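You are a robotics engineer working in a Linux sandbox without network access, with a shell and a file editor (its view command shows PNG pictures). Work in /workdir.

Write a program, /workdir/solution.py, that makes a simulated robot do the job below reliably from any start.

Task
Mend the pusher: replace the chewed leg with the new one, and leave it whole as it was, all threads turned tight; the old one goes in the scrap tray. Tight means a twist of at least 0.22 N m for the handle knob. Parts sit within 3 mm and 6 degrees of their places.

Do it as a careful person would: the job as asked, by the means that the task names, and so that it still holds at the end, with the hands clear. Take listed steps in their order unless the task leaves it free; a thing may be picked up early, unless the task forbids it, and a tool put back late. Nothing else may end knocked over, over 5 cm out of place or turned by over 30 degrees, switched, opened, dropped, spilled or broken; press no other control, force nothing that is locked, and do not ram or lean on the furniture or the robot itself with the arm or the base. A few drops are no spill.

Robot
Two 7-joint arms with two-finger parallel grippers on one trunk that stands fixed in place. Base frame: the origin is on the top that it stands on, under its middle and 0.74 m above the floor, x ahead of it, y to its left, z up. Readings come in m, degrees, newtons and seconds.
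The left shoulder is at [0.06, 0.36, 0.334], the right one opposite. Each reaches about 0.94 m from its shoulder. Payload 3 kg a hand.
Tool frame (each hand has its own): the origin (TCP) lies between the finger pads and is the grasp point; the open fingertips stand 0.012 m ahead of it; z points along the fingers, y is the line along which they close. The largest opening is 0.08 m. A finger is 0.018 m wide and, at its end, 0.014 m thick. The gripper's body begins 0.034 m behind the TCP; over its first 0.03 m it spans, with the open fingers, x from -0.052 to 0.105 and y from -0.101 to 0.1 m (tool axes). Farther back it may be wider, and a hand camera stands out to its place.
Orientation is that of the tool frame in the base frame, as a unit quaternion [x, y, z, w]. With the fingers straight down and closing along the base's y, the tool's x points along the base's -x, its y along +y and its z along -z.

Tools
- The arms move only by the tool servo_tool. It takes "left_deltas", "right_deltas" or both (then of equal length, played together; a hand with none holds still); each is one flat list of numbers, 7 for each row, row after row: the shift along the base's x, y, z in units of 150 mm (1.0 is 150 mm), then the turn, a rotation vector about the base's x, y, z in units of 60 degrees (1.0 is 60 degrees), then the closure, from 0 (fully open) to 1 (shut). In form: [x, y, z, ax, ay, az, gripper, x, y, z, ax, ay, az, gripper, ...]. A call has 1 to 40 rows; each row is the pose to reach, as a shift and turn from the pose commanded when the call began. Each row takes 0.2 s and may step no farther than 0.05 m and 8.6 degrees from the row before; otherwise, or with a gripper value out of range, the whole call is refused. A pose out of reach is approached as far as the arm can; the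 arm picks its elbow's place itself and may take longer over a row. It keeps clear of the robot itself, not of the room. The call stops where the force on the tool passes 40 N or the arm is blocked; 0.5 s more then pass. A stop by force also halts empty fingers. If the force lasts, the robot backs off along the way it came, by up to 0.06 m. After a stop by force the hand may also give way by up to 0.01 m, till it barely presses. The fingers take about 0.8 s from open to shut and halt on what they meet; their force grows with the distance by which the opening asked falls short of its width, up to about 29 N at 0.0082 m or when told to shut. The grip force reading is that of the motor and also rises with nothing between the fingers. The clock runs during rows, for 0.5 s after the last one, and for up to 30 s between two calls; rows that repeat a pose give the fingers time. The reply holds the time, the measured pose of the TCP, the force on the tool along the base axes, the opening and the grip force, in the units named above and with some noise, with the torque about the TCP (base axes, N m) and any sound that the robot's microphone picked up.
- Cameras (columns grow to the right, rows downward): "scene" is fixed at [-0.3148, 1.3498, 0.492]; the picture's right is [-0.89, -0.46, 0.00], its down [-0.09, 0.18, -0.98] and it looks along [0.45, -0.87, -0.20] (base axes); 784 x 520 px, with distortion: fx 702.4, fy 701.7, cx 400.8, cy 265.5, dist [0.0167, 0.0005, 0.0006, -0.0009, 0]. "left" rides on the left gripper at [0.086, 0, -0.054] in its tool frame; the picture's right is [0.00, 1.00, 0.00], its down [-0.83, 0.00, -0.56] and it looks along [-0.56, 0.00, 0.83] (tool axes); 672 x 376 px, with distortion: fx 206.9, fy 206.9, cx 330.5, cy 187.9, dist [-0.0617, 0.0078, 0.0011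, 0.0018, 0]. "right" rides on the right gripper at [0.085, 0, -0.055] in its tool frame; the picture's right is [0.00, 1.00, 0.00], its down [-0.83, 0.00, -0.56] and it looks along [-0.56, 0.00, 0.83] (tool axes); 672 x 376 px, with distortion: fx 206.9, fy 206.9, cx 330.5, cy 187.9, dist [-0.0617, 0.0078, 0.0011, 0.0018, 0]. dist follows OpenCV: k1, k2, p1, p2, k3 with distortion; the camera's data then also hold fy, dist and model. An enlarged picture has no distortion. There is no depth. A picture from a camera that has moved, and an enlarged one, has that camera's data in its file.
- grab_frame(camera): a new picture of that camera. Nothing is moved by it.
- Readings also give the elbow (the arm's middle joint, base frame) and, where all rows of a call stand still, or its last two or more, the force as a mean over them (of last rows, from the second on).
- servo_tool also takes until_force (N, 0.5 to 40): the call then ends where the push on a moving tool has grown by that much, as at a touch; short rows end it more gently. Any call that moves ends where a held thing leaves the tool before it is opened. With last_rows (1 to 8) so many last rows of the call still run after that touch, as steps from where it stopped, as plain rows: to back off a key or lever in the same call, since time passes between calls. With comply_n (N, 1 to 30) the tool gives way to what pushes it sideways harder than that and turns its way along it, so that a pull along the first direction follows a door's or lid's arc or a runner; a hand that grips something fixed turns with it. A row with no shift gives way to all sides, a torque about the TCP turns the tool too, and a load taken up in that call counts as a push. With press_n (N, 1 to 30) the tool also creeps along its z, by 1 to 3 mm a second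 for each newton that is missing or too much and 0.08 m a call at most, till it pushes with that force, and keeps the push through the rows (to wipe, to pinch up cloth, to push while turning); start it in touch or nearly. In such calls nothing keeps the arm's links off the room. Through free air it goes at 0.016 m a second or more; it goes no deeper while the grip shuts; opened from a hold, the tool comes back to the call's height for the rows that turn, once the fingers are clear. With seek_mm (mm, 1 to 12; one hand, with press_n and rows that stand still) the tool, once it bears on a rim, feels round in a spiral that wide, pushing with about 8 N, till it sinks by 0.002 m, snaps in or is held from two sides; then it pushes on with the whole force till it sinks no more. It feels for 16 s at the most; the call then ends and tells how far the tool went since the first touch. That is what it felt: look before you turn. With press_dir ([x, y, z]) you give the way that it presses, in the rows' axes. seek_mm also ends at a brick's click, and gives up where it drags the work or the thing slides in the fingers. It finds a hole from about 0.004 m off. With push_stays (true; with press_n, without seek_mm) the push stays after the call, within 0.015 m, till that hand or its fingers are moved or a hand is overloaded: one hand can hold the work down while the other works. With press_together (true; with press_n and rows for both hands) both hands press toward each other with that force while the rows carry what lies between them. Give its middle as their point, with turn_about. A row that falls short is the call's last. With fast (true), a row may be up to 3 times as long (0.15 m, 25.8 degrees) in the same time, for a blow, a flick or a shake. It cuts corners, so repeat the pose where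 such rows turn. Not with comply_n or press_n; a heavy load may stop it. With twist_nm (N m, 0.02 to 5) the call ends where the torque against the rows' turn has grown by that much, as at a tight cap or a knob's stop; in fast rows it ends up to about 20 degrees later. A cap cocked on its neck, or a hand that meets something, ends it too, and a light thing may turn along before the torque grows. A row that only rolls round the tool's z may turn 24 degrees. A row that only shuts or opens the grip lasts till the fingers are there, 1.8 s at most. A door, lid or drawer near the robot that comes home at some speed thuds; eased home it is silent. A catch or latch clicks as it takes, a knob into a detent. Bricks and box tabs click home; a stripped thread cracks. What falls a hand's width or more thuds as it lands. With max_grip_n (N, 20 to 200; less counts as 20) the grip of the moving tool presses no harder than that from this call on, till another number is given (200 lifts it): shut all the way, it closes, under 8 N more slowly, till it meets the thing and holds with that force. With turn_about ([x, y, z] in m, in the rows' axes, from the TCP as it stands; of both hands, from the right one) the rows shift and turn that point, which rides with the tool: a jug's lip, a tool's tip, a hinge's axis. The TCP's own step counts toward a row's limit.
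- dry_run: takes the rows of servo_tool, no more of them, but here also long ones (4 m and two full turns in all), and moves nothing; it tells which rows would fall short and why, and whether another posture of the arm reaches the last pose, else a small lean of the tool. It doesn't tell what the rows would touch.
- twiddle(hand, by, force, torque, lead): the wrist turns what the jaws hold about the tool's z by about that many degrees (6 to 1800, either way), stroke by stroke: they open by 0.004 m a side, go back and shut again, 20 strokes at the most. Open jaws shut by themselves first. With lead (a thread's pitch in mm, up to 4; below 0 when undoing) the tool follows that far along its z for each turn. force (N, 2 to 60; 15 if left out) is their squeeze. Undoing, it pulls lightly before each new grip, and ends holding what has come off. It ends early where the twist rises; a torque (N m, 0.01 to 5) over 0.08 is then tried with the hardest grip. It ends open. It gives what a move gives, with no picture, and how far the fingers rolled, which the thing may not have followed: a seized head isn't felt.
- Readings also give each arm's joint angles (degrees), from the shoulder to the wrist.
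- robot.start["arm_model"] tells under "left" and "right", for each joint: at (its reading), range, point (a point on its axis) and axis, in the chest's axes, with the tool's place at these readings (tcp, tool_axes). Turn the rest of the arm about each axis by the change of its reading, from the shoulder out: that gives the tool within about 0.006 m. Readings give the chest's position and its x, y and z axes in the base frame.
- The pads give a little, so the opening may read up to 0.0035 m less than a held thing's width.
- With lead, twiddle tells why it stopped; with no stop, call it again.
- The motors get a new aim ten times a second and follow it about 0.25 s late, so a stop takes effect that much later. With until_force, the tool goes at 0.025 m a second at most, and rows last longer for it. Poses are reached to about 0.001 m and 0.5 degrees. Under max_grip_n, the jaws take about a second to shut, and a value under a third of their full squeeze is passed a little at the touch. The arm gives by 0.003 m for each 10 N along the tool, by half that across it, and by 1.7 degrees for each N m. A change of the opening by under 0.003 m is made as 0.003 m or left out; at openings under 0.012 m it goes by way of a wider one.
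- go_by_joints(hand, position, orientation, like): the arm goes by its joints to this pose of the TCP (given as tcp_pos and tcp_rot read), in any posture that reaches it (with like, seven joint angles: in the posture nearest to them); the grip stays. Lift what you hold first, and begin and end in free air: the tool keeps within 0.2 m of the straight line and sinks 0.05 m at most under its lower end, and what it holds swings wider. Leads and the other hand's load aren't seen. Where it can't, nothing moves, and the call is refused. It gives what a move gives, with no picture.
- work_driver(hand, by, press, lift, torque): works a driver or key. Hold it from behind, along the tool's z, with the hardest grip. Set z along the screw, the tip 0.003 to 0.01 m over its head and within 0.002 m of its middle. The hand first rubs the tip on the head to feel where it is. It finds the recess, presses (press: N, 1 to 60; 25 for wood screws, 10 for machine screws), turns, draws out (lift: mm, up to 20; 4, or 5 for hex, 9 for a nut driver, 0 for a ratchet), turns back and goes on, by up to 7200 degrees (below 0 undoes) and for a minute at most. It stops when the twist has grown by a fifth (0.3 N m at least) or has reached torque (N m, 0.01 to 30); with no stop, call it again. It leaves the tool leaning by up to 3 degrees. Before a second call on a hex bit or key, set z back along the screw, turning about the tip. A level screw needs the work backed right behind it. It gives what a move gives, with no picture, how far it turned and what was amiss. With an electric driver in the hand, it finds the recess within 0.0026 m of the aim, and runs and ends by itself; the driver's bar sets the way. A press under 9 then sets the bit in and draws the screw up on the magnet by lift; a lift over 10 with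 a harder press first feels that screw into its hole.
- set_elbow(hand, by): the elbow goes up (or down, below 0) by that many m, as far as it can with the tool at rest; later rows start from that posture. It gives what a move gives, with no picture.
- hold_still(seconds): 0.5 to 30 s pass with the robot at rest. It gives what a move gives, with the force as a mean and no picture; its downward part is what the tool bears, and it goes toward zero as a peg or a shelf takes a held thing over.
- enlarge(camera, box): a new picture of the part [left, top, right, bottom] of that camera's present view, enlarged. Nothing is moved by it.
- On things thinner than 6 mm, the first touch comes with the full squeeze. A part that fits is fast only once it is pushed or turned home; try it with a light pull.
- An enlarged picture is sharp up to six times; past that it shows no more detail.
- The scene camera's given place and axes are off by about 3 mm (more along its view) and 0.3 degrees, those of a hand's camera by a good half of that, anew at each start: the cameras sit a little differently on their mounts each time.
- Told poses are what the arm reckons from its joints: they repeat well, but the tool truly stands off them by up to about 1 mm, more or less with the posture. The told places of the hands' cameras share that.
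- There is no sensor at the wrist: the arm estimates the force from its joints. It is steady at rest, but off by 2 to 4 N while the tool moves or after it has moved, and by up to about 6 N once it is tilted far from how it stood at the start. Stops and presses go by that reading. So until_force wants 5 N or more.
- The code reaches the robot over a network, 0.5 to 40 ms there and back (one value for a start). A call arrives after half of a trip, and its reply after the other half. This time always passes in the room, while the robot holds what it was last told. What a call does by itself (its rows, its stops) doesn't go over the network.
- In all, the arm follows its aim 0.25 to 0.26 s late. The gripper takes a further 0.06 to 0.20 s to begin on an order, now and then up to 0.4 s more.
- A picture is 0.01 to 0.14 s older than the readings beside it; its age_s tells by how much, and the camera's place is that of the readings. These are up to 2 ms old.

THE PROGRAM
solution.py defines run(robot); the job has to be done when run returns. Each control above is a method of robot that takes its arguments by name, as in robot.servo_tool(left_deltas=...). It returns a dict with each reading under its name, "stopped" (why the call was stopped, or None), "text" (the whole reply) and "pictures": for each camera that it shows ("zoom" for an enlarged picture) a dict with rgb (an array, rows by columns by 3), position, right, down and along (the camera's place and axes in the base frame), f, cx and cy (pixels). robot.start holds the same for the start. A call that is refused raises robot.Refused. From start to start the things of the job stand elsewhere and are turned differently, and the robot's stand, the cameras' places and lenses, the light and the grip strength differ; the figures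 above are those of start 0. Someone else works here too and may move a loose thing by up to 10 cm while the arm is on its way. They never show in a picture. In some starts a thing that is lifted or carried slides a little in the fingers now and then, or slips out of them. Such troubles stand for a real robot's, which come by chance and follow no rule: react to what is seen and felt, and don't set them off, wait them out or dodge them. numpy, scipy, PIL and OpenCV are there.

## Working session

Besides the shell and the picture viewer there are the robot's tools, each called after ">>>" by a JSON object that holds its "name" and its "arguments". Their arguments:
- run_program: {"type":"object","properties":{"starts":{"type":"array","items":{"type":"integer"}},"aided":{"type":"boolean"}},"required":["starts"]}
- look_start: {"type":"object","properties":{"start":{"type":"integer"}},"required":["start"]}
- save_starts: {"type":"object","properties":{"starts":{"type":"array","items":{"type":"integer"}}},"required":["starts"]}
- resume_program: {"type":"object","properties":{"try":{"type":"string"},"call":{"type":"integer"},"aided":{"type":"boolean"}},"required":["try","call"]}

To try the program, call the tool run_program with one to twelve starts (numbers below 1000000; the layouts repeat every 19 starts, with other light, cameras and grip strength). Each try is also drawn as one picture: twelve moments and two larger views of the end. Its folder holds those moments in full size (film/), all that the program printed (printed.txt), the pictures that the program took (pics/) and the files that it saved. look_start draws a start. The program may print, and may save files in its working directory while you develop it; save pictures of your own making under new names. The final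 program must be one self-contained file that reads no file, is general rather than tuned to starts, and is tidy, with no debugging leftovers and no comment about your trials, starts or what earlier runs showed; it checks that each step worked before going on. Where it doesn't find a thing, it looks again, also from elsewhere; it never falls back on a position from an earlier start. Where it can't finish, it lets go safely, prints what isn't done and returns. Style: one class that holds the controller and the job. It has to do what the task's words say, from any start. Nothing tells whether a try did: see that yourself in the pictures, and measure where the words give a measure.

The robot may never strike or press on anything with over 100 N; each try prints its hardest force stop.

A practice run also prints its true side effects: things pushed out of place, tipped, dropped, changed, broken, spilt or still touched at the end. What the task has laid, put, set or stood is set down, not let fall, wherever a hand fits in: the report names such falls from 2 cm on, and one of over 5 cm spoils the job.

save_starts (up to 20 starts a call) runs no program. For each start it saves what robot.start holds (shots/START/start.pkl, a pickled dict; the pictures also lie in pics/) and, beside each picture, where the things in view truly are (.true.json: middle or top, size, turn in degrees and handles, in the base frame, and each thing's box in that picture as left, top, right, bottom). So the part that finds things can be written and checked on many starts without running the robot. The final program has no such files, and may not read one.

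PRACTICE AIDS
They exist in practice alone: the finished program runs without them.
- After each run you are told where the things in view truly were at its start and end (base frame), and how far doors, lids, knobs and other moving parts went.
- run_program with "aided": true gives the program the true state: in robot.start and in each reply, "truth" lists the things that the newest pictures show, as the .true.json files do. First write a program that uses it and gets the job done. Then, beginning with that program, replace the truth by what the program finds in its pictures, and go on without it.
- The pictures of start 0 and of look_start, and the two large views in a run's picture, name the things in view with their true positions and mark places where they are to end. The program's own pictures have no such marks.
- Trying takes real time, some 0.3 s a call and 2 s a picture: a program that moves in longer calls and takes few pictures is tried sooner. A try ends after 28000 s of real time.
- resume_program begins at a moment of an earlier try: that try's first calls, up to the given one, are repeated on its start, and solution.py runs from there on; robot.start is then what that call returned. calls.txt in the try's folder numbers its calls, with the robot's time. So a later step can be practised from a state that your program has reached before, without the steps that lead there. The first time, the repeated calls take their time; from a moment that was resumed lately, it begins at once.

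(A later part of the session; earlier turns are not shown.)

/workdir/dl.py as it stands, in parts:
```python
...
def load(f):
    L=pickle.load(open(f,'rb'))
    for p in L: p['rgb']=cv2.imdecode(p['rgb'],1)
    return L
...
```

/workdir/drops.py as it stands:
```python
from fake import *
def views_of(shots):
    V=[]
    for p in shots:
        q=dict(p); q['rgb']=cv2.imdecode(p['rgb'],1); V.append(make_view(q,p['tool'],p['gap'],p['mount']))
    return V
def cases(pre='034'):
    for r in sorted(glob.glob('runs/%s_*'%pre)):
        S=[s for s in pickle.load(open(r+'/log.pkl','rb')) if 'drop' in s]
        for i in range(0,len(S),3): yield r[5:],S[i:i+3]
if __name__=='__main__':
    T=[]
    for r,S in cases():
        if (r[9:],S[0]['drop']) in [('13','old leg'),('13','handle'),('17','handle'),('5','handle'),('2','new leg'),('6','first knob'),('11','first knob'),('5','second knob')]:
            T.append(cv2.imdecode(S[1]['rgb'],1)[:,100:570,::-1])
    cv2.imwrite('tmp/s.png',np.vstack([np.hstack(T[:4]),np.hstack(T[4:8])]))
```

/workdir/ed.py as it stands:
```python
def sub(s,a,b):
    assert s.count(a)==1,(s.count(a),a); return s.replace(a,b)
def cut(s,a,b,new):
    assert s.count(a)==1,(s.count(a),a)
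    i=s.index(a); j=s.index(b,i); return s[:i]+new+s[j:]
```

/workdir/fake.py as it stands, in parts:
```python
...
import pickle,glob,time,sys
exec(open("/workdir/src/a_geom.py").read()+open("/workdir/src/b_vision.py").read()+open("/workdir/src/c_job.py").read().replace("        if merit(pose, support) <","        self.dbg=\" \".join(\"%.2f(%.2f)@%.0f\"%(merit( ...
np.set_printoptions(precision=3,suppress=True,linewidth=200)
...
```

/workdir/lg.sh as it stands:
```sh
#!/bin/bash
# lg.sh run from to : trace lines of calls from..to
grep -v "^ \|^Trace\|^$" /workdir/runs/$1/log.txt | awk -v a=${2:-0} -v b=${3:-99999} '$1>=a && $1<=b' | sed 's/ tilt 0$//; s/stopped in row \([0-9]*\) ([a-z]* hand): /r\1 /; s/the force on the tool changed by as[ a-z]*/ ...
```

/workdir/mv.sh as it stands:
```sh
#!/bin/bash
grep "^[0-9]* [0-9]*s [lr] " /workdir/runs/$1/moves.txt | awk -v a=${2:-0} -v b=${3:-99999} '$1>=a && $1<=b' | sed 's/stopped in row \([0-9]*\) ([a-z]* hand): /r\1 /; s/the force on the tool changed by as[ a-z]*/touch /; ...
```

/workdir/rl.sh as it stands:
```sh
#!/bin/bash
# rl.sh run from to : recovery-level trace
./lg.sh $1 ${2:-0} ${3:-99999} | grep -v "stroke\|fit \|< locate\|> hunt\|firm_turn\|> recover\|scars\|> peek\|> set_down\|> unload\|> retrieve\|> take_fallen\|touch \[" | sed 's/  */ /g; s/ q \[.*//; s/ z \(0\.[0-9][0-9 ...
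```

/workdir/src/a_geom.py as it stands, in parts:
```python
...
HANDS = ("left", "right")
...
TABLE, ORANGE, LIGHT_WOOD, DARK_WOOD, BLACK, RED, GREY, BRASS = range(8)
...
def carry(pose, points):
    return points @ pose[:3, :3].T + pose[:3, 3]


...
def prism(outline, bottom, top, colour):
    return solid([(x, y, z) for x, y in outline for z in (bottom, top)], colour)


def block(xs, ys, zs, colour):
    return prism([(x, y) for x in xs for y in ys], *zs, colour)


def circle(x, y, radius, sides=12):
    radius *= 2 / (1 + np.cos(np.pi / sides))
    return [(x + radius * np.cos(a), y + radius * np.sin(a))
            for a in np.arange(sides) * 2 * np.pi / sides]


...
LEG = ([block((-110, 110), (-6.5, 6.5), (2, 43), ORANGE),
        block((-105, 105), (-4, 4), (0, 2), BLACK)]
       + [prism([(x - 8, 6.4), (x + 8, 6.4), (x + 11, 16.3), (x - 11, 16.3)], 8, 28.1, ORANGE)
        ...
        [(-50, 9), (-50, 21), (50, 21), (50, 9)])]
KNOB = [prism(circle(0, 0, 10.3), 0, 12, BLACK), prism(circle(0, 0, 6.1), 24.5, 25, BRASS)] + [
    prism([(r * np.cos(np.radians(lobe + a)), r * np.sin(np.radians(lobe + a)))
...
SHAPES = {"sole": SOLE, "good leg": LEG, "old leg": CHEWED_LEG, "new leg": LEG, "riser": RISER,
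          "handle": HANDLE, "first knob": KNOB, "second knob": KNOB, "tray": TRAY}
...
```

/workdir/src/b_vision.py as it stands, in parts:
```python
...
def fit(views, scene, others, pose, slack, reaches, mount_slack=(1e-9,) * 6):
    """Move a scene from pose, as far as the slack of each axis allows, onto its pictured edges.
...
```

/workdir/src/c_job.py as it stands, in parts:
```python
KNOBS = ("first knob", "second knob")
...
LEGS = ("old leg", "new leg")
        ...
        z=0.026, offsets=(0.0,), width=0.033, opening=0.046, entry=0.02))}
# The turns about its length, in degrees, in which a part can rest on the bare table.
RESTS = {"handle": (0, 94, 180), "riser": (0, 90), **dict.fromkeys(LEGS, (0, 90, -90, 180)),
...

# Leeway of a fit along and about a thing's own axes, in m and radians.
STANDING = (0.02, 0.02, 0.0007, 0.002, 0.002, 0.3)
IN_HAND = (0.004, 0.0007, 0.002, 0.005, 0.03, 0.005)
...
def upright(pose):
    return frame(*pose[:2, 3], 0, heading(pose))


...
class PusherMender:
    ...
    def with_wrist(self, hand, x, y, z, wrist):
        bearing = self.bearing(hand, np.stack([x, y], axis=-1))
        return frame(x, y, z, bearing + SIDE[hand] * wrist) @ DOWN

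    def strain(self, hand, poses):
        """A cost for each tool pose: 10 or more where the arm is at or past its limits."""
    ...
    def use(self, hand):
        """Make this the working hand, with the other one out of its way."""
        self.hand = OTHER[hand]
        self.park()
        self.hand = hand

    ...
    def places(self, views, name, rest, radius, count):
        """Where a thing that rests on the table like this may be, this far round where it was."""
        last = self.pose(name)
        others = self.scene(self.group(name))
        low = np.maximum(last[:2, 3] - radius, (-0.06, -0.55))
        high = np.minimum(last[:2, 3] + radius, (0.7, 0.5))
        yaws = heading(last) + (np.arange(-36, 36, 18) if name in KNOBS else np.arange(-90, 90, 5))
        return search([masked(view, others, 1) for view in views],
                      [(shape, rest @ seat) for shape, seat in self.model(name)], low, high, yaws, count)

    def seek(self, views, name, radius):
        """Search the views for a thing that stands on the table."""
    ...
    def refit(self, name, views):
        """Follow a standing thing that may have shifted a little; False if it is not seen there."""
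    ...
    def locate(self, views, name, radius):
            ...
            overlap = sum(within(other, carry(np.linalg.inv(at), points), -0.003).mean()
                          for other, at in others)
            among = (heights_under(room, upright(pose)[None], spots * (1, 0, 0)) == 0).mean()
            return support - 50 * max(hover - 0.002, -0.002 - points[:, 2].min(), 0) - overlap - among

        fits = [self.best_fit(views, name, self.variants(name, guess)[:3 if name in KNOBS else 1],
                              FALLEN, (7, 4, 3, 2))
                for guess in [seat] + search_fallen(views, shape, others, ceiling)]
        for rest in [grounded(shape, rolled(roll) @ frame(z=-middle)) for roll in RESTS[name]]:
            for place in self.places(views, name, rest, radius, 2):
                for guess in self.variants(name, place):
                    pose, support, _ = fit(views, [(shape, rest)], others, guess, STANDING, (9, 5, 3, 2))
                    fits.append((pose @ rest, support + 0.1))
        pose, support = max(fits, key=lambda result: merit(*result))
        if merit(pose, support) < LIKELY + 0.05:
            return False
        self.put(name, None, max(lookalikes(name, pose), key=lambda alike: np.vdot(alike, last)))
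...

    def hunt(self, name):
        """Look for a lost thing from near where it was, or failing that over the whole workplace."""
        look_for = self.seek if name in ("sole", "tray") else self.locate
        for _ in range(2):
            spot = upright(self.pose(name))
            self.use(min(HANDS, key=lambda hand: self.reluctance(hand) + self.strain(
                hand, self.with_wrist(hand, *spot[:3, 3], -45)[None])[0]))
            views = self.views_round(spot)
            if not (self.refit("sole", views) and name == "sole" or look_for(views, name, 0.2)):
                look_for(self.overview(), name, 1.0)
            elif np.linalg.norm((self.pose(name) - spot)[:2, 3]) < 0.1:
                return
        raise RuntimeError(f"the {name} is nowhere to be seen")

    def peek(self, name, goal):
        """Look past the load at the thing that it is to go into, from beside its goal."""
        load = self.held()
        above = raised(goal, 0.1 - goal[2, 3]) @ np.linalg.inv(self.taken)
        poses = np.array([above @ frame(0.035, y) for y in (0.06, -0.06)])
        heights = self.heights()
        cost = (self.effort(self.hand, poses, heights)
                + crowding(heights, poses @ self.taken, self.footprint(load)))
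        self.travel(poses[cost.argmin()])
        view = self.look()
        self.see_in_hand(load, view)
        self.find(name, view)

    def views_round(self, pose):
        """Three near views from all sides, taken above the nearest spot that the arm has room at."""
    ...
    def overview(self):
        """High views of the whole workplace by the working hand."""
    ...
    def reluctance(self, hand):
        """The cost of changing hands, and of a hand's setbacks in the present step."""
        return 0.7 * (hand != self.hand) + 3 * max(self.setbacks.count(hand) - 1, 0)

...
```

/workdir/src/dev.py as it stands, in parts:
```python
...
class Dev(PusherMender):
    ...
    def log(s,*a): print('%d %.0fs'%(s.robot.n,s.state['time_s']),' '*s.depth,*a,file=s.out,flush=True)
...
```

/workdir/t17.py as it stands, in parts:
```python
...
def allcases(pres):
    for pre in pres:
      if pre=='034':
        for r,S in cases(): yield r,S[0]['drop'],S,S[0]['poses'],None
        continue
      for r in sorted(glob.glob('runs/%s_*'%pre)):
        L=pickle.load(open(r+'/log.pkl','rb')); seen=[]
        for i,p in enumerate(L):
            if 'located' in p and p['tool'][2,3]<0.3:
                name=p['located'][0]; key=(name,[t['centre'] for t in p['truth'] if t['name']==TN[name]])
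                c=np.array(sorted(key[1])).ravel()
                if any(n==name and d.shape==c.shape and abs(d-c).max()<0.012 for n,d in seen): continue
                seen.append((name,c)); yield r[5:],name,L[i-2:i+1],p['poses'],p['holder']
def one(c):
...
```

View /workdir/tmp/s.png

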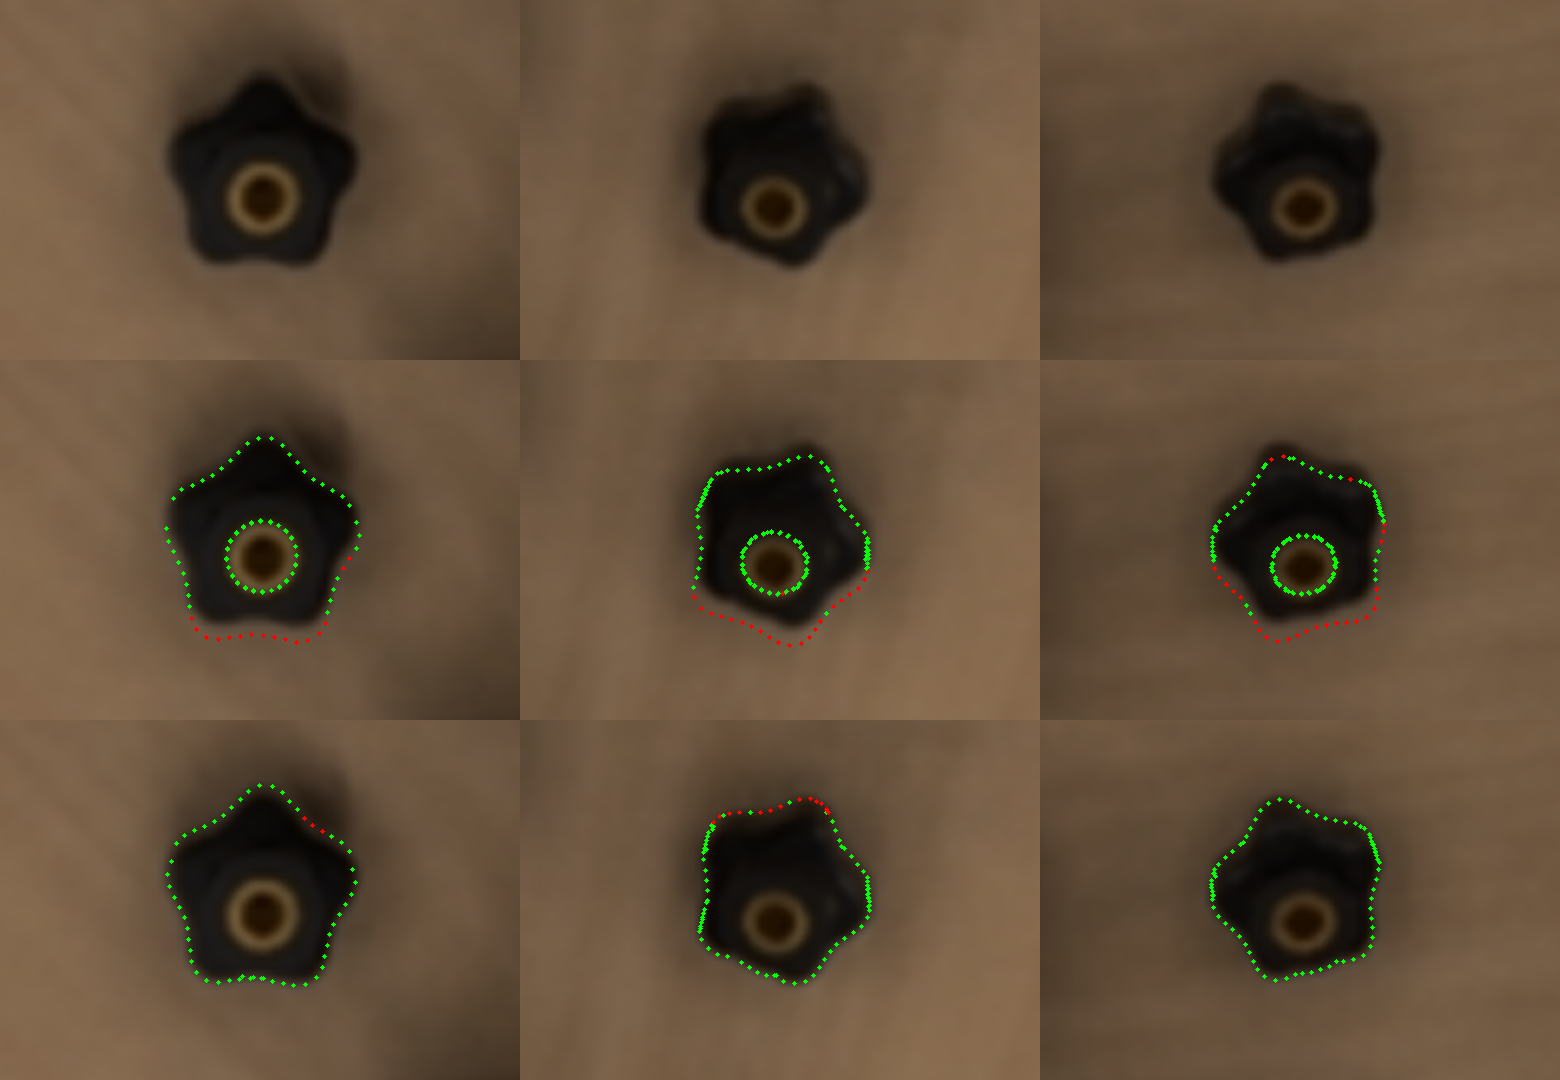

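```bash
cd /workdir; R=130 python t18.py 035_start10 544 r t125 t0
```

```text
035_start10 544 old leg True err [-153.   30.   -1.] tilt 125/0 seat 0 z 21  t 11 0.72(0.72)@125 0.70(0.70)@0 0.68(0.68)@128 0.68(0.68)@127
0.72@125 0.70@0 0.68@127 0.68@128 0.57@128 0.48@0 0.36@90 0.34@36 0.33@36 0.29@16 0.29@0 0.29@90 0.27@90 0.27@90 0.26@90 0.19@90 0.19@0 0.19@43 0.19@49 0.18@33 0.17@90 0.15@90 0.15@180 0.14@180 0.14@14 0.12@180 0.11@180 0.10@25 0.10@165 0.09@165 0.08@149 0.03@12 0.03@171
```

View /workdir/tmp/s.png

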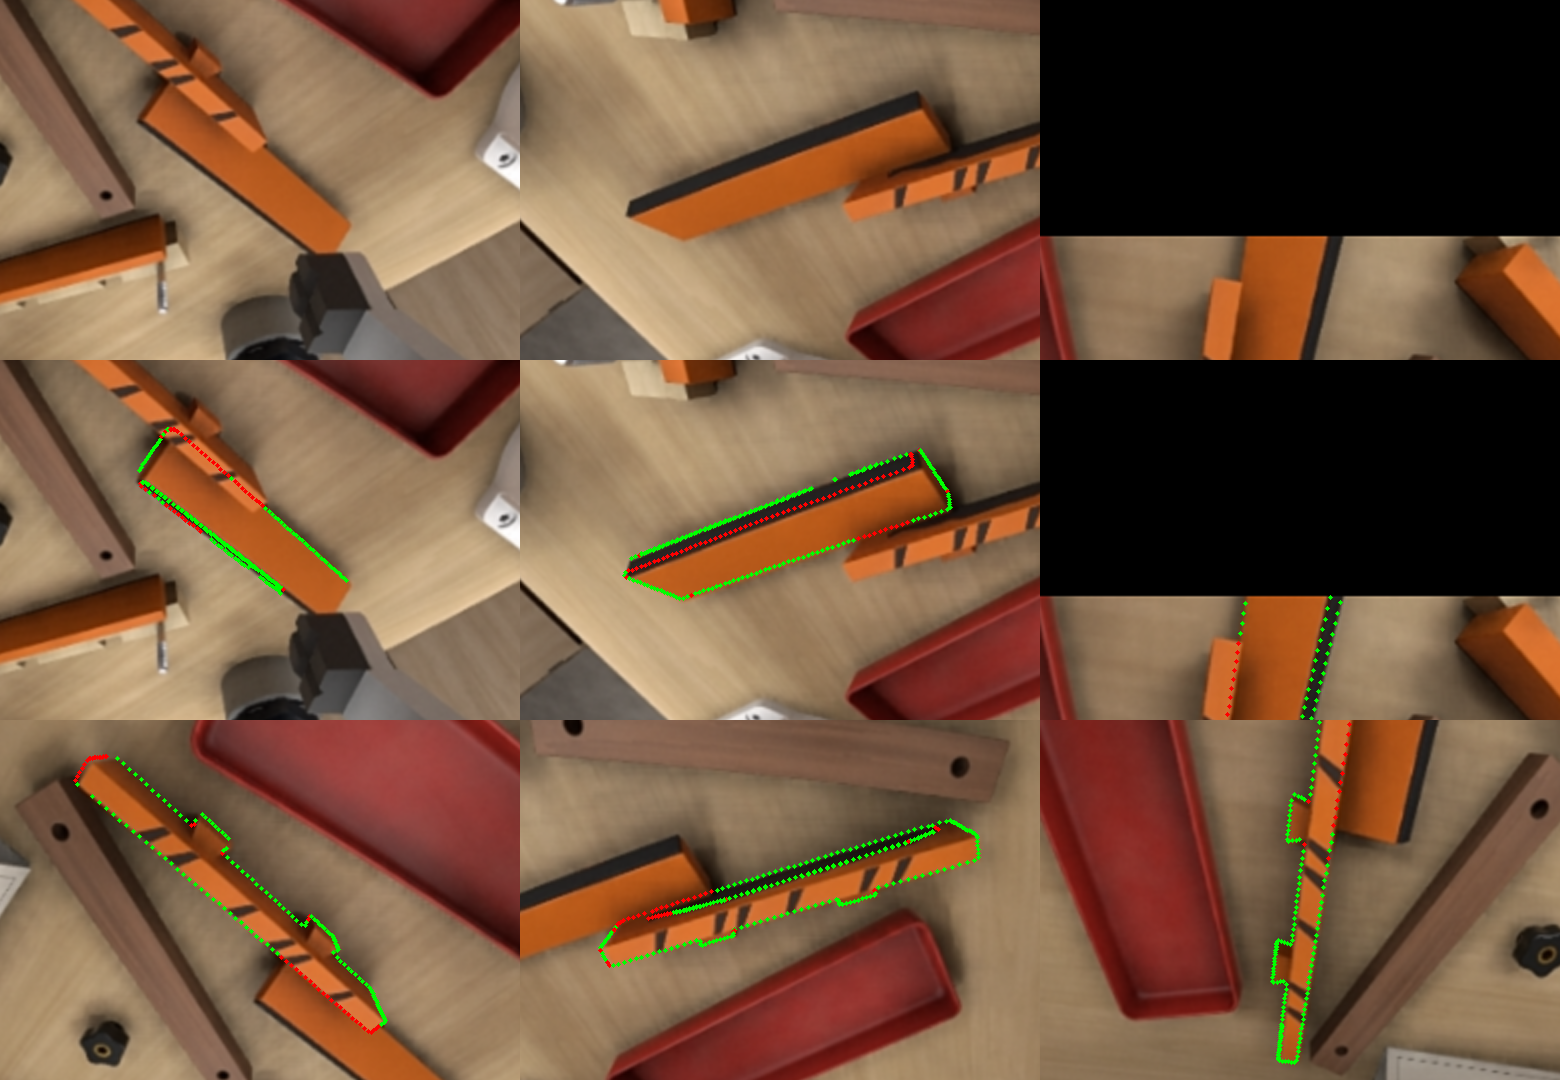

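```bash
cd /workdir; cat > t19.py <<'EOF'
# re-run logged single-view fits with the present models: t19.py PREFIXES
from drops import *
from collections import defaultdict
TN={"sole":"pusher sole","new leg":"leg","old leg":"chewed leg","riser":"riser","handle":"pusher handle","first knob":"handle knob","second knob":"handle knob","tray":"scrap tray"}
TC={"sole":(0,0,0.0385),"new leg":(0,0.005,0.0215),"old leg":(0,0.005,0.0215),"riser":(0,0,0.013),"handle":(0,0,0.038),"first knob":(0,0,0.0125),"second knob":(0,0,0.0125),"tray":(0,0,0.015)}
def one(r):
    L=pickle.load(open(r+'/log.pkl','rb')); O=[]; k=0
    for p in L[10:]:
        if p['tool'][2,3]>0.205: continue
        v=None
        for name,pose,sup,slack,before,poses,group in p['fits']:
            if not any(a in name for a in sys.argv[2:]) or sup<0.33: continue
            H=p['holder']; kind=(name[-4:],'hand' if H[name] in HANDS else str(H[name]),len(group))
            if (name=='sole' and len(group)>5 or name in KNOBS and H[name]=='sole') and (k:=k+1)%12: continue
            v=v or views_of([p])[0]
            sc=[(SHAPES[n],np.linalg.inv(before)@poses[n]) for n in group]; oth=[(SHAPES[n],poses[n]) for n in poses if n not in group]
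            q,s,_=fit([v],sc,oth,pose,slack,(8,4,2,2))
            c=carry(q,np.array(TC[name])); T=[t for t in p['truth'] if t['name']==TN[name]]
            if not T: continue
            t=min(T,key=lambda t:np.linalg.norm(t['centre']-c)); O.append((kind,s,*((c-t['centre'])@q[:3,:3]*1000)))
    return O
if __name__=='__main__':
    from multiprocessing import Pool
    D=defaultdict(list)
    for O in Pool(2).map(one,[r for pre in sys.argv[1].split(',') for r in sorted(glob.glob('runs/%s_*'%pre))]):
        for o in O: D[o[0]].append(o[1:])
    for k in sorted(D):
        a=np.array(D[k]); a=a[np.linalg.norm(a[:,1:],axis=1)<8]; print(k,len(a),'sup min %.2f med %.2f'%(a[:,0].min(),np.median(a[:,0])),'mean',a[:,1:].mean(0).round(2),'sd',a[:,1:].std(0).round(2))
EOF
python t19.py 029,031,035 leg sole knob > tmp/a.txt
python - <<'EOF'
from ed import *
s=open('src/a_geom.py').read()
s=sub(s,'block((-105, 105), (-4, 4), (0, 2), BLACK)','block((-110, 110), (-6.5, 6.5), (0, 2), BLACK)')
s=sub(s,'KNOB = [prism(circle(0, 0, 10.3), 0, 12, BLACK), prism(circle(0, 0, 6.1), 24.5, 25, BRASS)]','KNOB = [prism(circle(0, 0, 10.3), 0.3, 12, BLACK), prism(circle(0, 0, 6.1), 0, 25, BRASS)]')
open('src/a_geom.py','w').write(s)
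EOF
python t19.py 029,031,035 leg sole knob > tmp/b.txt; paste -d'\n' tmp/a.txt tmp/b.txt
```

```text
(' leg', 'None', 1) 33 sup min 0.63 med 0.90 mean [ 0.04 -0.16 -0.41] sd [0.72 0.78 0.42]
(' leg', 'None', 1) 33 sup min 0.63 med 0.89 mean [ 0.05 -0.16 -0.42] sd [0.73 0.78 0.42]
(' leg', 'hand', 1) 122 sup min 0.54 med 0.76 mean [ 0.17  0.29 -0.12] sd [0.77 0.8  0.79]
(' leg', 'hand', 1) 122 sup min 0.00 med 0.73 mean [ 0.2   0.29 -0.07] sd [0.85 0.8  0.77]
(' leg', 'sole', 1) 51 sup min 0.73 med 0.92 mean [ 0.02 -0.   -0.88] sd [0.67 0.68 1.3 ]
(' leg', 'sole', 1) 51 sup min 0.65 med 0.92 mean [-0.05 -0.   -0.87] sd [0.76 0.68 1.33]
(' leg', 'tray', 1) 5 sup min 0.62 med 0.75 mean [ 0.61 -0.01 -0.6 ] sd [0.83 0.85 0.49]
(' leg', 'tray', 1) 5 sup min 0.58 med 0.62 mean [ 0.52 -0.01 -0.55] sd [0.85 0.84 0.48]
('knob', 'None', 1) 42 sup min 0.27 med 0.84 mean [0.09 0.2  0.04] sd [1.17 0.73 0.29]
('knob', 'None', 1) 42 sup min 0.49 med 0.80 mean [ 0.07  0.2  -0.03] sd [1.08 0.72 0.25]
('knob', 'hand', 1) 138 sup min 0.51 med 0.88 mean [-0.33  0.1   0.11] sd [0.92 0.74 0.5 ]
('knob', 'hand', 1) 138 sup min 0.51 med 0.85 mean [0.02 0.13 0.26] sd [0.95 0.74 0.49]
('knob', 'sole', 1) 309 sup min 0.56 med 0.84 mean [0.07 0.16 0.52] sd [1.01 0.79 0.49]
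('knob', 'sole', 1) 309 sup min 0.46 med 0.80 mean [0.06 0.16 0.5 ] sd [1.01 0.79 0.48]
('sole', 'None', 2) 41 sup min 0.51 med 0.70 mean [0.1  0.04 0.04] sd [0.54 1.01 0.47]
('sole', 'None', 2) 41 sup min 0.51 med 0.70 mean [0.1  0.04 0.04] sd [0.54 1.01 0.47]
('sole', 'None', 3) 70 sup min 0.37 med 0.84 mean [ 0.05 -0.1   0.  ] sd [0.51 0.78 0.46]
('sole', 'None', 3) 70 sup min 0.31 med 0.84 mean [ 0.05 -0.1   0.  ] sd [0.51 0.78 0.46]
('sole', 'None', 4) 86 sup min 0.34 med 0.82 mean [-0.2  -0.18 -0.36] sd [0.92 0.73 0.53]
('sole', 'None', 4) 86 sup min 0.34 med 0.82 mean [-0.2  -0.18 -0.36] sd [0.92 0.73 0.53]
('sole', 'None', 5) 67 sup min 0.51 med 0.85 mean [-0.11  0.1  -0.1 ] sd [0.78 0.72 0.62]
('sole', 'None', 5) 67 sup min 0.47 med 0.85 mean [-0.11  0.11 -0.11] sd [0.8  0.7  0.63]
('sole', 'None', 6) 11 sup min 0.48 med 0.72 mean [-0.58 -0.34 -0.07] sd [0.57 0.44 0.28]
('sole', 'None', 6) 11 sup min 0.55 med 0.65 mean [-0.52 -0.41 -0.09] sd [0.57 0.48 0.3 ]
('sole', 'None', 7) 56 sup min 0.42 med 0.67 mean [-0.58  0.68 -0.47] sd [1.01 0.73 0.79]
('sole', 'None', 7) 56 sup min 0.38 med 0.60 mean [-0.55  0.78 -0.54] sd [1.05 0.86 0.8 ]
('sole', 'hand', 7) 1 sup min 0.84 med 0.84 mean [-0.7  -0.14  1.24] sd [0. 0. 0.]
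('sole', 'hand', 7) 1 sup min 0.85 med 0.85 mean [-0.7  -0.15  1.29] sd [0. 0. 0.]
```

```bash
cd /workdir; python - <<'EOF'
from ed import *
s=open('src/a_geom.py').read()
s=sub(s,'block((-110, 110), (-6.5, 6.5), (0, 2), BLACK)','block((-105, 105), (-4, 4), (0, 2), BLACK)')
s=sub(s,'''KNOB = [prism(circle(0, 0, 10.3), 0.3, 12, BLACK), prism(circle(0, 0, 6.1), 0, 25, BRASS)] + [
''','''KNOB = [prism(circle(0, 0, 10.3), 0.3, 12, BLACK),
        *(prism(circle(0, 0, 6.1), z, z + 0.5, BRASS) for z in (0, 24.5))] + [
''')
open('src/a_geom.py','w').write(s)
s=open('src/c_job.py').read()
s=sub(s,'''        low = np.maximum(last[:2, 3] - radius, (-0.06, -0.55))
        high = np.minimum(last[:2, 3] + radius, (0.7, 0.5))
''','''        low, high = (np.clip(last[:2, 3].clip(*WORKPLACE) + side, *WORKPLACE) for side in (-radius, radius))
''')
s=cut(s,'''# The turns about its length''','''
# Leeway of a fit''','''# The turns about its length, in degrees, in which a bar can rest on the bare table.
RESTS = {"handle": (0, 94, 180), "riser": (0, 90), **dict.fromkeys(LEGS, (0, 90, -90, 180))}
WORKPLACE = ((-0.06, -0.55), (0.7, 0.5))  # corners of the part of the table that is searched
''')
s=sub(s,"for roll in RESTS[name]]:","for roll in RESTS.get(name, ())]:")
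s=cut(s,'''    def hunt(self''','''    def peek(''','''    def take_stock(self, views):
        """Follow the standing things near these views, in case they have been pushed."""
        middle = np.mean([view.camera[:2, 3] for view in views], axis=0)
        for name in [name for name in SHAPES if self.holder[name] is None and name not in self.lost]:
            if np.linalg.norm(self.pose(name)[:2, 3] - middle) < 0.27 and not self.refit(name, views):
                self.seek(views, name, 0.07)

    def hunt(self, name):
        """Look for a lost thing from near where it was, or failing that over the whole workplace."""
        look_for = self.seek if name in ("sole", "tray") else self.locate
        for _ in range(3):
            spot = upright(self.pose(name))
            self.use(min(HANDS, key=lambda hand: self.reluctance(hand) + self.strain(
                hand, self.with_wrist(hand, *spot[:3, 3], -45)[None])[0]))
            views = self.views_round(spot)
            self.take_stock(views)
            if not look_for(views, name, 0.2):
                if not look_for(self.overview(), name, 1.0):
                    break
            elif np.linalg.norm((self.pose(name) - spot)[:2, 3]) < 0.1:
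                return
        raise RuntimeError(f"the {name} is nowhere to be seen")

''')
open('src/c_job.py','w').write(s)
EOF
time timeout 575 python t17.py 035
```

```text
71
BAD 035_start10 461 old leg True err [-0.  2.  0.] tilt 85/94 seat 0 z 27  t 15 0.77(0.77)@85 0.72(0.73)@90 0.61(0.61)@103 0.59(0.62)@90
BAD 035_start10 734 old leg True err [ 158. -206. -180.] tilt 0/1 seat 0 z 22  t 16 1.00(1.00)@0 0.99(0.99)@0 0.71(0.71)@180 0.51(0.51)@0
BAD 035_start10 756 old leg True err [  49.  -26. -179.] tilt 0/1 seat 0 z 22  t 14 0.43(0.43)@0 0.32(0.32)@0 0.25(0.25)@16 0.24(0.24)@16
BAD 035_start10 772 old leg True err [  7.   2. -44.] tilt 0/0 seat 0 z 21  t 14 0.49(0.49)@0 0.36(0.36)@180 0.34(0.34)@0 0.26(0.26)@90
BAD 035_start13 397 riser False err [-3.  2. -1.] tilt 0/180 seat 0 z 396  t 7 0.07(0.07)@3 -0.13(0.13)@90 -0.14(0.10)@90 -0.17(0.13)@0
BAD 035_start13 421 riser False err [ 2.  2. -1.] tilt 0/180 seat 0 z 206  t 4 0.10(0.00)@0 0.03(0.26)@0 -0.04(0.28)@0 -0.04(0.25)@90multiprocessing.pool.RemoteTraceback: 
"""
Traceback (most recent call last):
  File "/workdir/t17.py", line 30, in one
    t=min(T,key=lambda t:np.linalg.norm(t['centre']-ce)); e=ce-t['centre']
ValueError: min() iterable argument is empty
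"""

The above exception was the direct cause of the following exception:

Traceback (most recent call last):
  File "/workdir/t17.py", line 37, in <module>
    for g,l in Pool(2).imap(one,C):
               ~~~~~~~~~~~~^^^^^^^
ValueError: min() iterable argument is empty

real	3m8.139s
user	6m3.390s
sys	0m2.081s
```

```bash
cd /workdir; ./rl.sh 035_start13 360 440; W=200 ./mv.sh 035_start13 374 392 | sed 's/err.*gap/gap/; s/F \[.*q \[/q [/'; ./rl.sh 035_start10 700 736;
```

```text
366 554s located riser True at [156. 159. 15.] yaw -84 tilt 91 err -1.9 -0.8 0.3 -0.3 tilt 90
366 554s < settled riser 0.0
372 566s < close_in riser None gap 0.0259 31.8 z0.018
373 569s > hand_over riser l
383 594s SETBACK the left hand was stopped: None
397 625s located riser False at [695. 495. 397.] yaw 111 tilt 0 err -3.9 0.3 -0.8 0.1 tilt 180
397 625s > overview l
410 642s located riser False at [695. 495. 397.] yaw 111 tilt 0 err -3.1 0.4 -0.9 -0.1 tilt 180
421 670s located riser False at [730. 492. 207.] yaw -1 tilt 0 err -3.3 0.4 -1.0 0.2 tilt 180
421 670s > overview r
434 693s located riser False at [-77. -40. 357.] yaw 39 tilt 0 err -3.2 0.5 -1.0 -0.2 tilt 180
434 693s SETBACK the riser is nowhere to be seen
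436 706s < choose riser right cost 2.2 goal [ 0.36 -0.14] 150
440 715s < lower -0.0006 gap 0.0299 32.1 z0.016
374 570s l n4 1.3s to [ 0.3145 -0.1202 0.22 ] 146.7 gap 0.0259 q [ 43 8 20 127 -4 46 32] {} 
376 578s l n35 8.3s to [ 0.39 -0.0065 0.2321] -0.0 gap 0.0259 q [ -34 35 70 124 -159 -20 7] {} 
378 587s r n37 8.4s to [ 0.266 -0.1181 0.3381] -180.0 gap 0.0699 q [ 24 -62 11 174 60 57 1] {} 
379 588s r n3 1.1s to [ 0.266 -0.0403 0.2603] 180.0 gap 0.0699 q [ 30 -36 26 168 89 38 -17] {} 
380 590s r n9 2.3s to [ 0.266 -0.012 0.232] 180.0 gap 0.0699 q [ 29 -25 30 164 99 32 -26] {'until_force': 9} 
381 591s r n1 1.3s to [ 0.266 -0.012 0.2319] -180.0 gap 0.0299 q [ 29 -25 30 164 99 32 -26] {} 
382 592s l n1 1.2s to [ 0.3901 -0.0064 0.232 ] 0.1 gap 0.0702 q [ -34 35 70 124 -159 -21 7] {} 
383 594s l n4 1.3s to [0.39 0.1009 0.3367] 0.1 gap 0.0702 q [ -62 32 92 128 -164 -33 13] {} 
384 595s l n16 0.9s to [0.3897 0.0735 0.3098] 0.4 gap 0.0702 q [ -62 30 93 128 -163 -33 13] {} 
388 613s r n54 12.5s to [ 0.28 -0.79 0.4 ] 162.1 gap 0.0299 q [-39 -15 -22 124 -6 70 -40] {} 
390 618s l n21 5.0s to [0.3 0. 0.21] -41.3 gap 0.0702 q [ 74 -9 -18 148 -4 40 -162] {} 
707 1236s < close_in old leg None gap 0.0425 39.3 z0.014
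708 1237s > hand_over old leg l
719 1265s SETBACK the left hand was stopped: None
734 1302s located old leg False at [ 26. 116. 201.] yaw 100 tilt 0 err 1.2 -0.3 -1.0 0.2 tilt 1
734 1302s > overview r
```

```bash
cd /workdir; python - <<'EOF'
from ed import *
s=open('t17.py').read()
s=sub(s,"                c=np.array(sorted(key[1])).ravel()\n","                c=np.array(sorted(key[1])).ravel()\n                if not len(c) or c[2::3].max()>0.12 or p['holder'][name] in HANDS or (r[5:],name)==('035_start10','old leg') and p['call']>700: continue\n")
s=sub(s,"    for g,l in Pool(2).imap(one,C):","    C=C[int(os.environ.get('F',0)):]\n    for g,l in Pool(2).imap(one,C):")
open('t17.py','w').write(s)
EOF
time F=22 timeout 575 python t17.py 035
```

```text
65
BAD 035_start16 427 second knob True err [3. 0. 0.] tilt 76/90 seat 0 z 15  t 13 0.84(0.84)@76 0.84(0.84)@77 0.81(0.81)@85 0.79(0.79)@84
BAD 035_start2 746 old leg True err [ -3. -10.  -6.] tilt 90/93 seat 0 z 13  t 15 0.49(0.49)@90 0.49(0.49)@90 0.42(0.42)@90 0.38(0.38)@90
41 of 43
real	4m15.998s
user	8m11.696s
sys	0m2.677s
```

```bash
cd /workdir; time timeout 575 python t17.py 034
```

```text
39
BAD 034_start13 342 old leg True err [ 0.  1. 10.] tilt 91/90 seat 0 z 58  t 16 0.71(0.78)@91 0.25(0.26)@33 0.24(0.30)@0 0.23(0.25)@180
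BAD 034_start13 364 new leg True err [1. 0. 9.] tilt 85/81 seat 0 z 57  t 15 0.50(0.50)@85 0.47(0.47)@93 0.44(0.58)@107 0.43(0.57)@107
BAD 034_start17 152 first knob True err [-234.   25.   13.] tilt 83/90 seat 0 z 29  t 11 0.43(0.43)@83 0.42(0.48)@52 0.37(0.37)@86 0.20(0.10)@7
BAD 034_start17 265 second knob False err [-41.  -6.  -0.] tilt 0/0 seat 0 z 12  t 10 0.16(0.16)@9 -0.85(0.24)@69 -1.13(0.40)@144 -1.53(0.26)@132
BAD 034_start17 375 riser True err [ 2. -2. -2.] tilt 8/3 seat 0 z 34  t 13 0.74(0.75)@172 0.66(0.68)@79 0.66(0.68)@79 0.66(0.68)@101
34 of 39
real	4m28.263s
user	8m36.775s
sys	0m3.470s
```

```bash
cd /workdir; python - <<'EOF'
from t17 import *
T=[]
for c in allcases(['034']):
    if c[0]=='034_start17' and c[2][-1]['call'] in (152,265):
        T.append(np.hstack([cv2.imdecode(p['rgb'],1)[:,76:596,::-1] for p in c[2]])); print(c[1],c[3][c[1]][:3,3],[t['centre'] for t in c[2][1]['truth'] if 'knob' in t['name']], c[2][0]['tool'][:3,3])
cv2.imwrite('tmp/s.png',np.vstack(T))
EOF
```

```text
first knob [0.385 0.146 0.   ] [[0.677, 0.263, 0.016], [0.149, 0.09, 0.076], [0.45, 0.302, 0.013], [0.45, 0.377, 0.013]] [0.379 0.151 0.209]
second knob [0.185 0.026 0.   ] [[0.677, 0.263, 0.016], [0.226, 0.032, 0.013], [0.45, 0.302, 0.013]] [0.2  0.04 0.21]
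```

View /workdir/tmp/s.png

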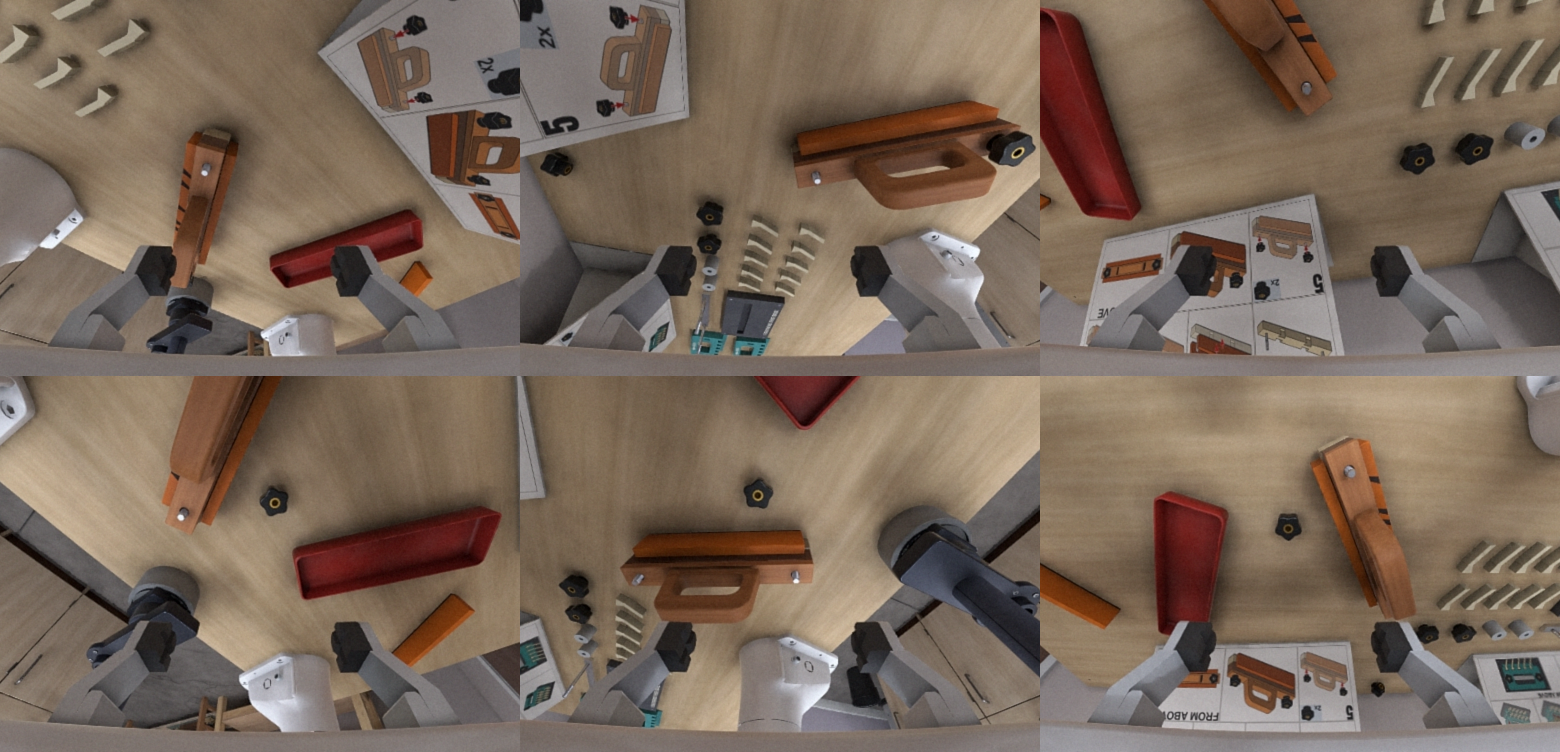

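```bash
cd /workdir; for r in 12 17; do n=$(grep "missed the second" runs/035_start$r/log.txt | head -1 | cut -d' ' -f1); ./lg.sh 035_start$r $((n-22)) $((n+1)) | tail -14 | sed 's/  */ /g'; W=200 ./mv.sh 035_start$r $((n-4)) $n | sed 's/F \[.*q \[/q [/'; echo; done; for r in 6 10 11; do for n in $(grep "stopped: None" runs/035_start$r/log.txt | head -2 | cut -d' ' -f1); do W=200 ./mv.sh 035_start$r $((n-1)) $n | sed 's/gap.*q \[/q [/'; grep -A6 "^$n " runs/035_start$r/moves.txt | grep -i "short\|row" | cut -c1-250; done; done
```

```text
491 673s fit handle/right n1 sup 0.92 d 0.1 0.1 1.3 | -0.0 0.0 0.1 err -0.1 -0.4 0.6 -0.3
491 673s fit sole/None n1 sup 0.78 d -0.4 -0.3 -0.5 | -0.0 0.0 -0.0 err -1.7 -0.8 -0.8 -0.5
494 675s fit handle/right n1 sup 0.92 d -0.1 0.0 -1.6 | 0.0 -0.1 -0.1 err 0.0 -0.1 -0.7 -0.5
497 678s stop: r6 touch [0.2325 0.1015 0.1206] F [-1.4, 0.8, 1.8] Tz 0.05
497 680s < lower -0.0009 gap 0.0218 36.9 z 0.1206 q [ 48 13 21 139 -10 29 44]
500 682s fit sole/None n1 sup 0.94 d 0.4 0.4 1.2 | 0.1 -0.0 -0.0 err -1.2 -0.4 0.4 -0.5
500 682s fit handle/sole n1 sup 0.91 d -0.1 -0.1 -0.9 | -0.0 0.9 -0.2 err 0.7 -0.2 0.1 -0.7
500 682s > assemble second knob r
501 682s < choose second knob sole right cost 1.1 goal [0.172 0.063] -171
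501 682s > pick second knob r
504 685s fit second knob/None n3 sup 0.89 d 0.1 -0.1 0.1 | -0.0 0.0 -2.3 err 0.1 -0.1 -0.4 -2.1
507 689s < close_in second knob None gap 0.0 28.2 z 0.026 q [ 44 21 8 150 -18 10 -37]
507 689s SETBACK the fingers missed the second knob
507 689s > recover r
503 685s r n11 3.7s to [ 0.3 -0.02 0.096] -74.9 err [-0.3 -0.4 -0.2] [-0.2 0.1 -0.4] gap 0.0798 q [ 37 8 17 153 -6 20 -46] {} 
505 686s r n2 1.1s to [ 0.2999 -0.02 0.0511] -74.9 err [ 0. -0.2 0.6] [-0.2 0.1 -0.4] gap 0.0458 q [ 40 16 12 151 -14 13 -40] {} 
506 688s r n5 1.5s to [ 0.2999 -0.02 0.0261] -74.9 err [-0. 0.4 0.1] [-0. 0.2 0. ] gap 0.0458 q [ 44 21 8 150 -18 10 -37] {'until_force': 9} 
507 689s r n1 1.1s to [ 0.2998 -0.0201 0.0261] -74.9 err [-0.1 0.4 0.1] [-0. 0.1 0. ] gap 0.0 q [ 44 21 8 150 -18 10 -37] {} 

448 665s fit handle/right n1 sup 0.92 d 0.3 -0.6 1.1 | 0.0 -1.0 -0.0 err 0.6 -0.5 0.0 0.2
448 665s fit sole/None n1 sup 0.84 d 0.6 -0.3 -0.4 | 0.0 -0.0 -0.1 err 1.4 0.6 -0.1 -0.2
451 667s fit handle/right n1 sup 0.90 d 0.1 0.7 -0.1 | -0.0 0.6 0.0 err 0.6 0.4 0.6 0.6 tilt 1
454 670s stop: r6 touch [0.2589 0.1456 0.1205] F [-1.5, -2.2, 3.7] Tz 0.06
454 672s < lower 0.0005 gap 0.0216 38.2 z 0.1205 q [ 45 20 23 128 -15 34 -128]
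457 674s fit sole/None n1 sup 0.95 d -0.8 -0.1 0.5 | 0.1 -0.0 0.1 err 0.6 0.5 0.4 -0.1
457 674s fit handle/sole n1 sup 0.89 d -0.2 -0.3 0.3 | 0.0 -0.2 -0.1 err 0.3 0.1 1.2 -0.2
457 674s > assemble second knob r
458 674s < choose second knob sole right cost 1.4 goal [0.148 0.089] 40
458 674s > pick second knob r
461 676s fit second knob/None n3 sup 0.92 d 0.6 -1.0 0.4 | 0.0 0.0 -0.2 err -1.7 0.9 -0.1 0.0
464 681s < close_in second knob None gap 0.0 29.5 z 0.0262 q [ 37 28 10 135 -16 18 -123]
464 681s SETBACK the fingers missed the second knob
464 681s > recover r
460 676s r n6 2.8s to [0.38 0.02 0.096] 4.2 err [-0.3 0.4 -0.4] [ 0.1 -0.1 -0.1] gap 0.0796 q [ 32 17 17 138 -11 26 -127] {} 
462 678s r n2 1.2s to [0.3811 0.0196 0.0514] 4.2 err [ 0.2 -0.1 0.8] [ 0.1 -0.1 -0.2] gap 0.0457 q [ 34 24 14 136 -16 21 -124] {} 
463 679s r n5 1.5s to [0.3811 0.0196 0.0264] 4.2 err [-0.1 -0.3 -0. ] [ 0.1 -0.1 -0.2] gap 0.0457 q [ 37 28 10 135 -16 18 -123] {'until_force': 9} 
464 681s r n1 1.7s to [0.3811 0.0197 0.0264] 4.3 err [-0. -0.3 0.2] [ 0.1 -0.1 -0.2] gap 0.0 q [ 37 28 10 135 -16 18 -123] {} 

392 591s l n10 2.5s to [ 0.3426 -0.1505 0.0226] 92.1 err [-0.8 0.2 -0.1] [-0.2 0. 0.1] q [ 53 37 8 117 -11 27 -19] {'until_force': 9} 
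393 593s l n1 1.5s to [ 0.3426 -0.1507 0.0226] 92.0 err [ -4.6 4.2 -15. ] [-0.8 -0.6 -0.1] q [ 53 35 8 117 -11 28 -19] {} 
580 1003s l n7 2.7s to [ 0.3203 -0.1385 0.0511] -0.9 err [ 1.3 1.8 -5.5] [-0.9 0. -0.2] q [ 48 30 13 124 -14 27 -109] {} 
718 1264s l n1 0.9s to [ 0.3901 -0.0102 0.2389] 0.1 err [0.2 0.1 0.1] [-0.1 0.1 -0.1] q [ -40 45 77 126 -165 -17 8] {} 
719 1265s l n4 1.4s to [0.3899 0.1092 0.3296] 0.1 err [-0.6 -0.8 8.3] [-0.2 0.1 0.1] q [ -70 40 96 131 -164 -33 7] {} 
497 959s r n4 1.5s to [ 0.2664 -0.0584 0.0669] 69.6 err [ 42.4 0.3 -73.4] [ 0. -0.1 -0.3] q [ 20 -3 17 174 -45 -23 -165] {} 
683 1355s r n4 1.6s to [ 0.2666 -0.0581 0.0672] 70.3 err [ 40.8 0.2 -70.8] [-0.1 -0. -0.2] q [ 29 -2 9 174 -43 -24 -168] {} 
```

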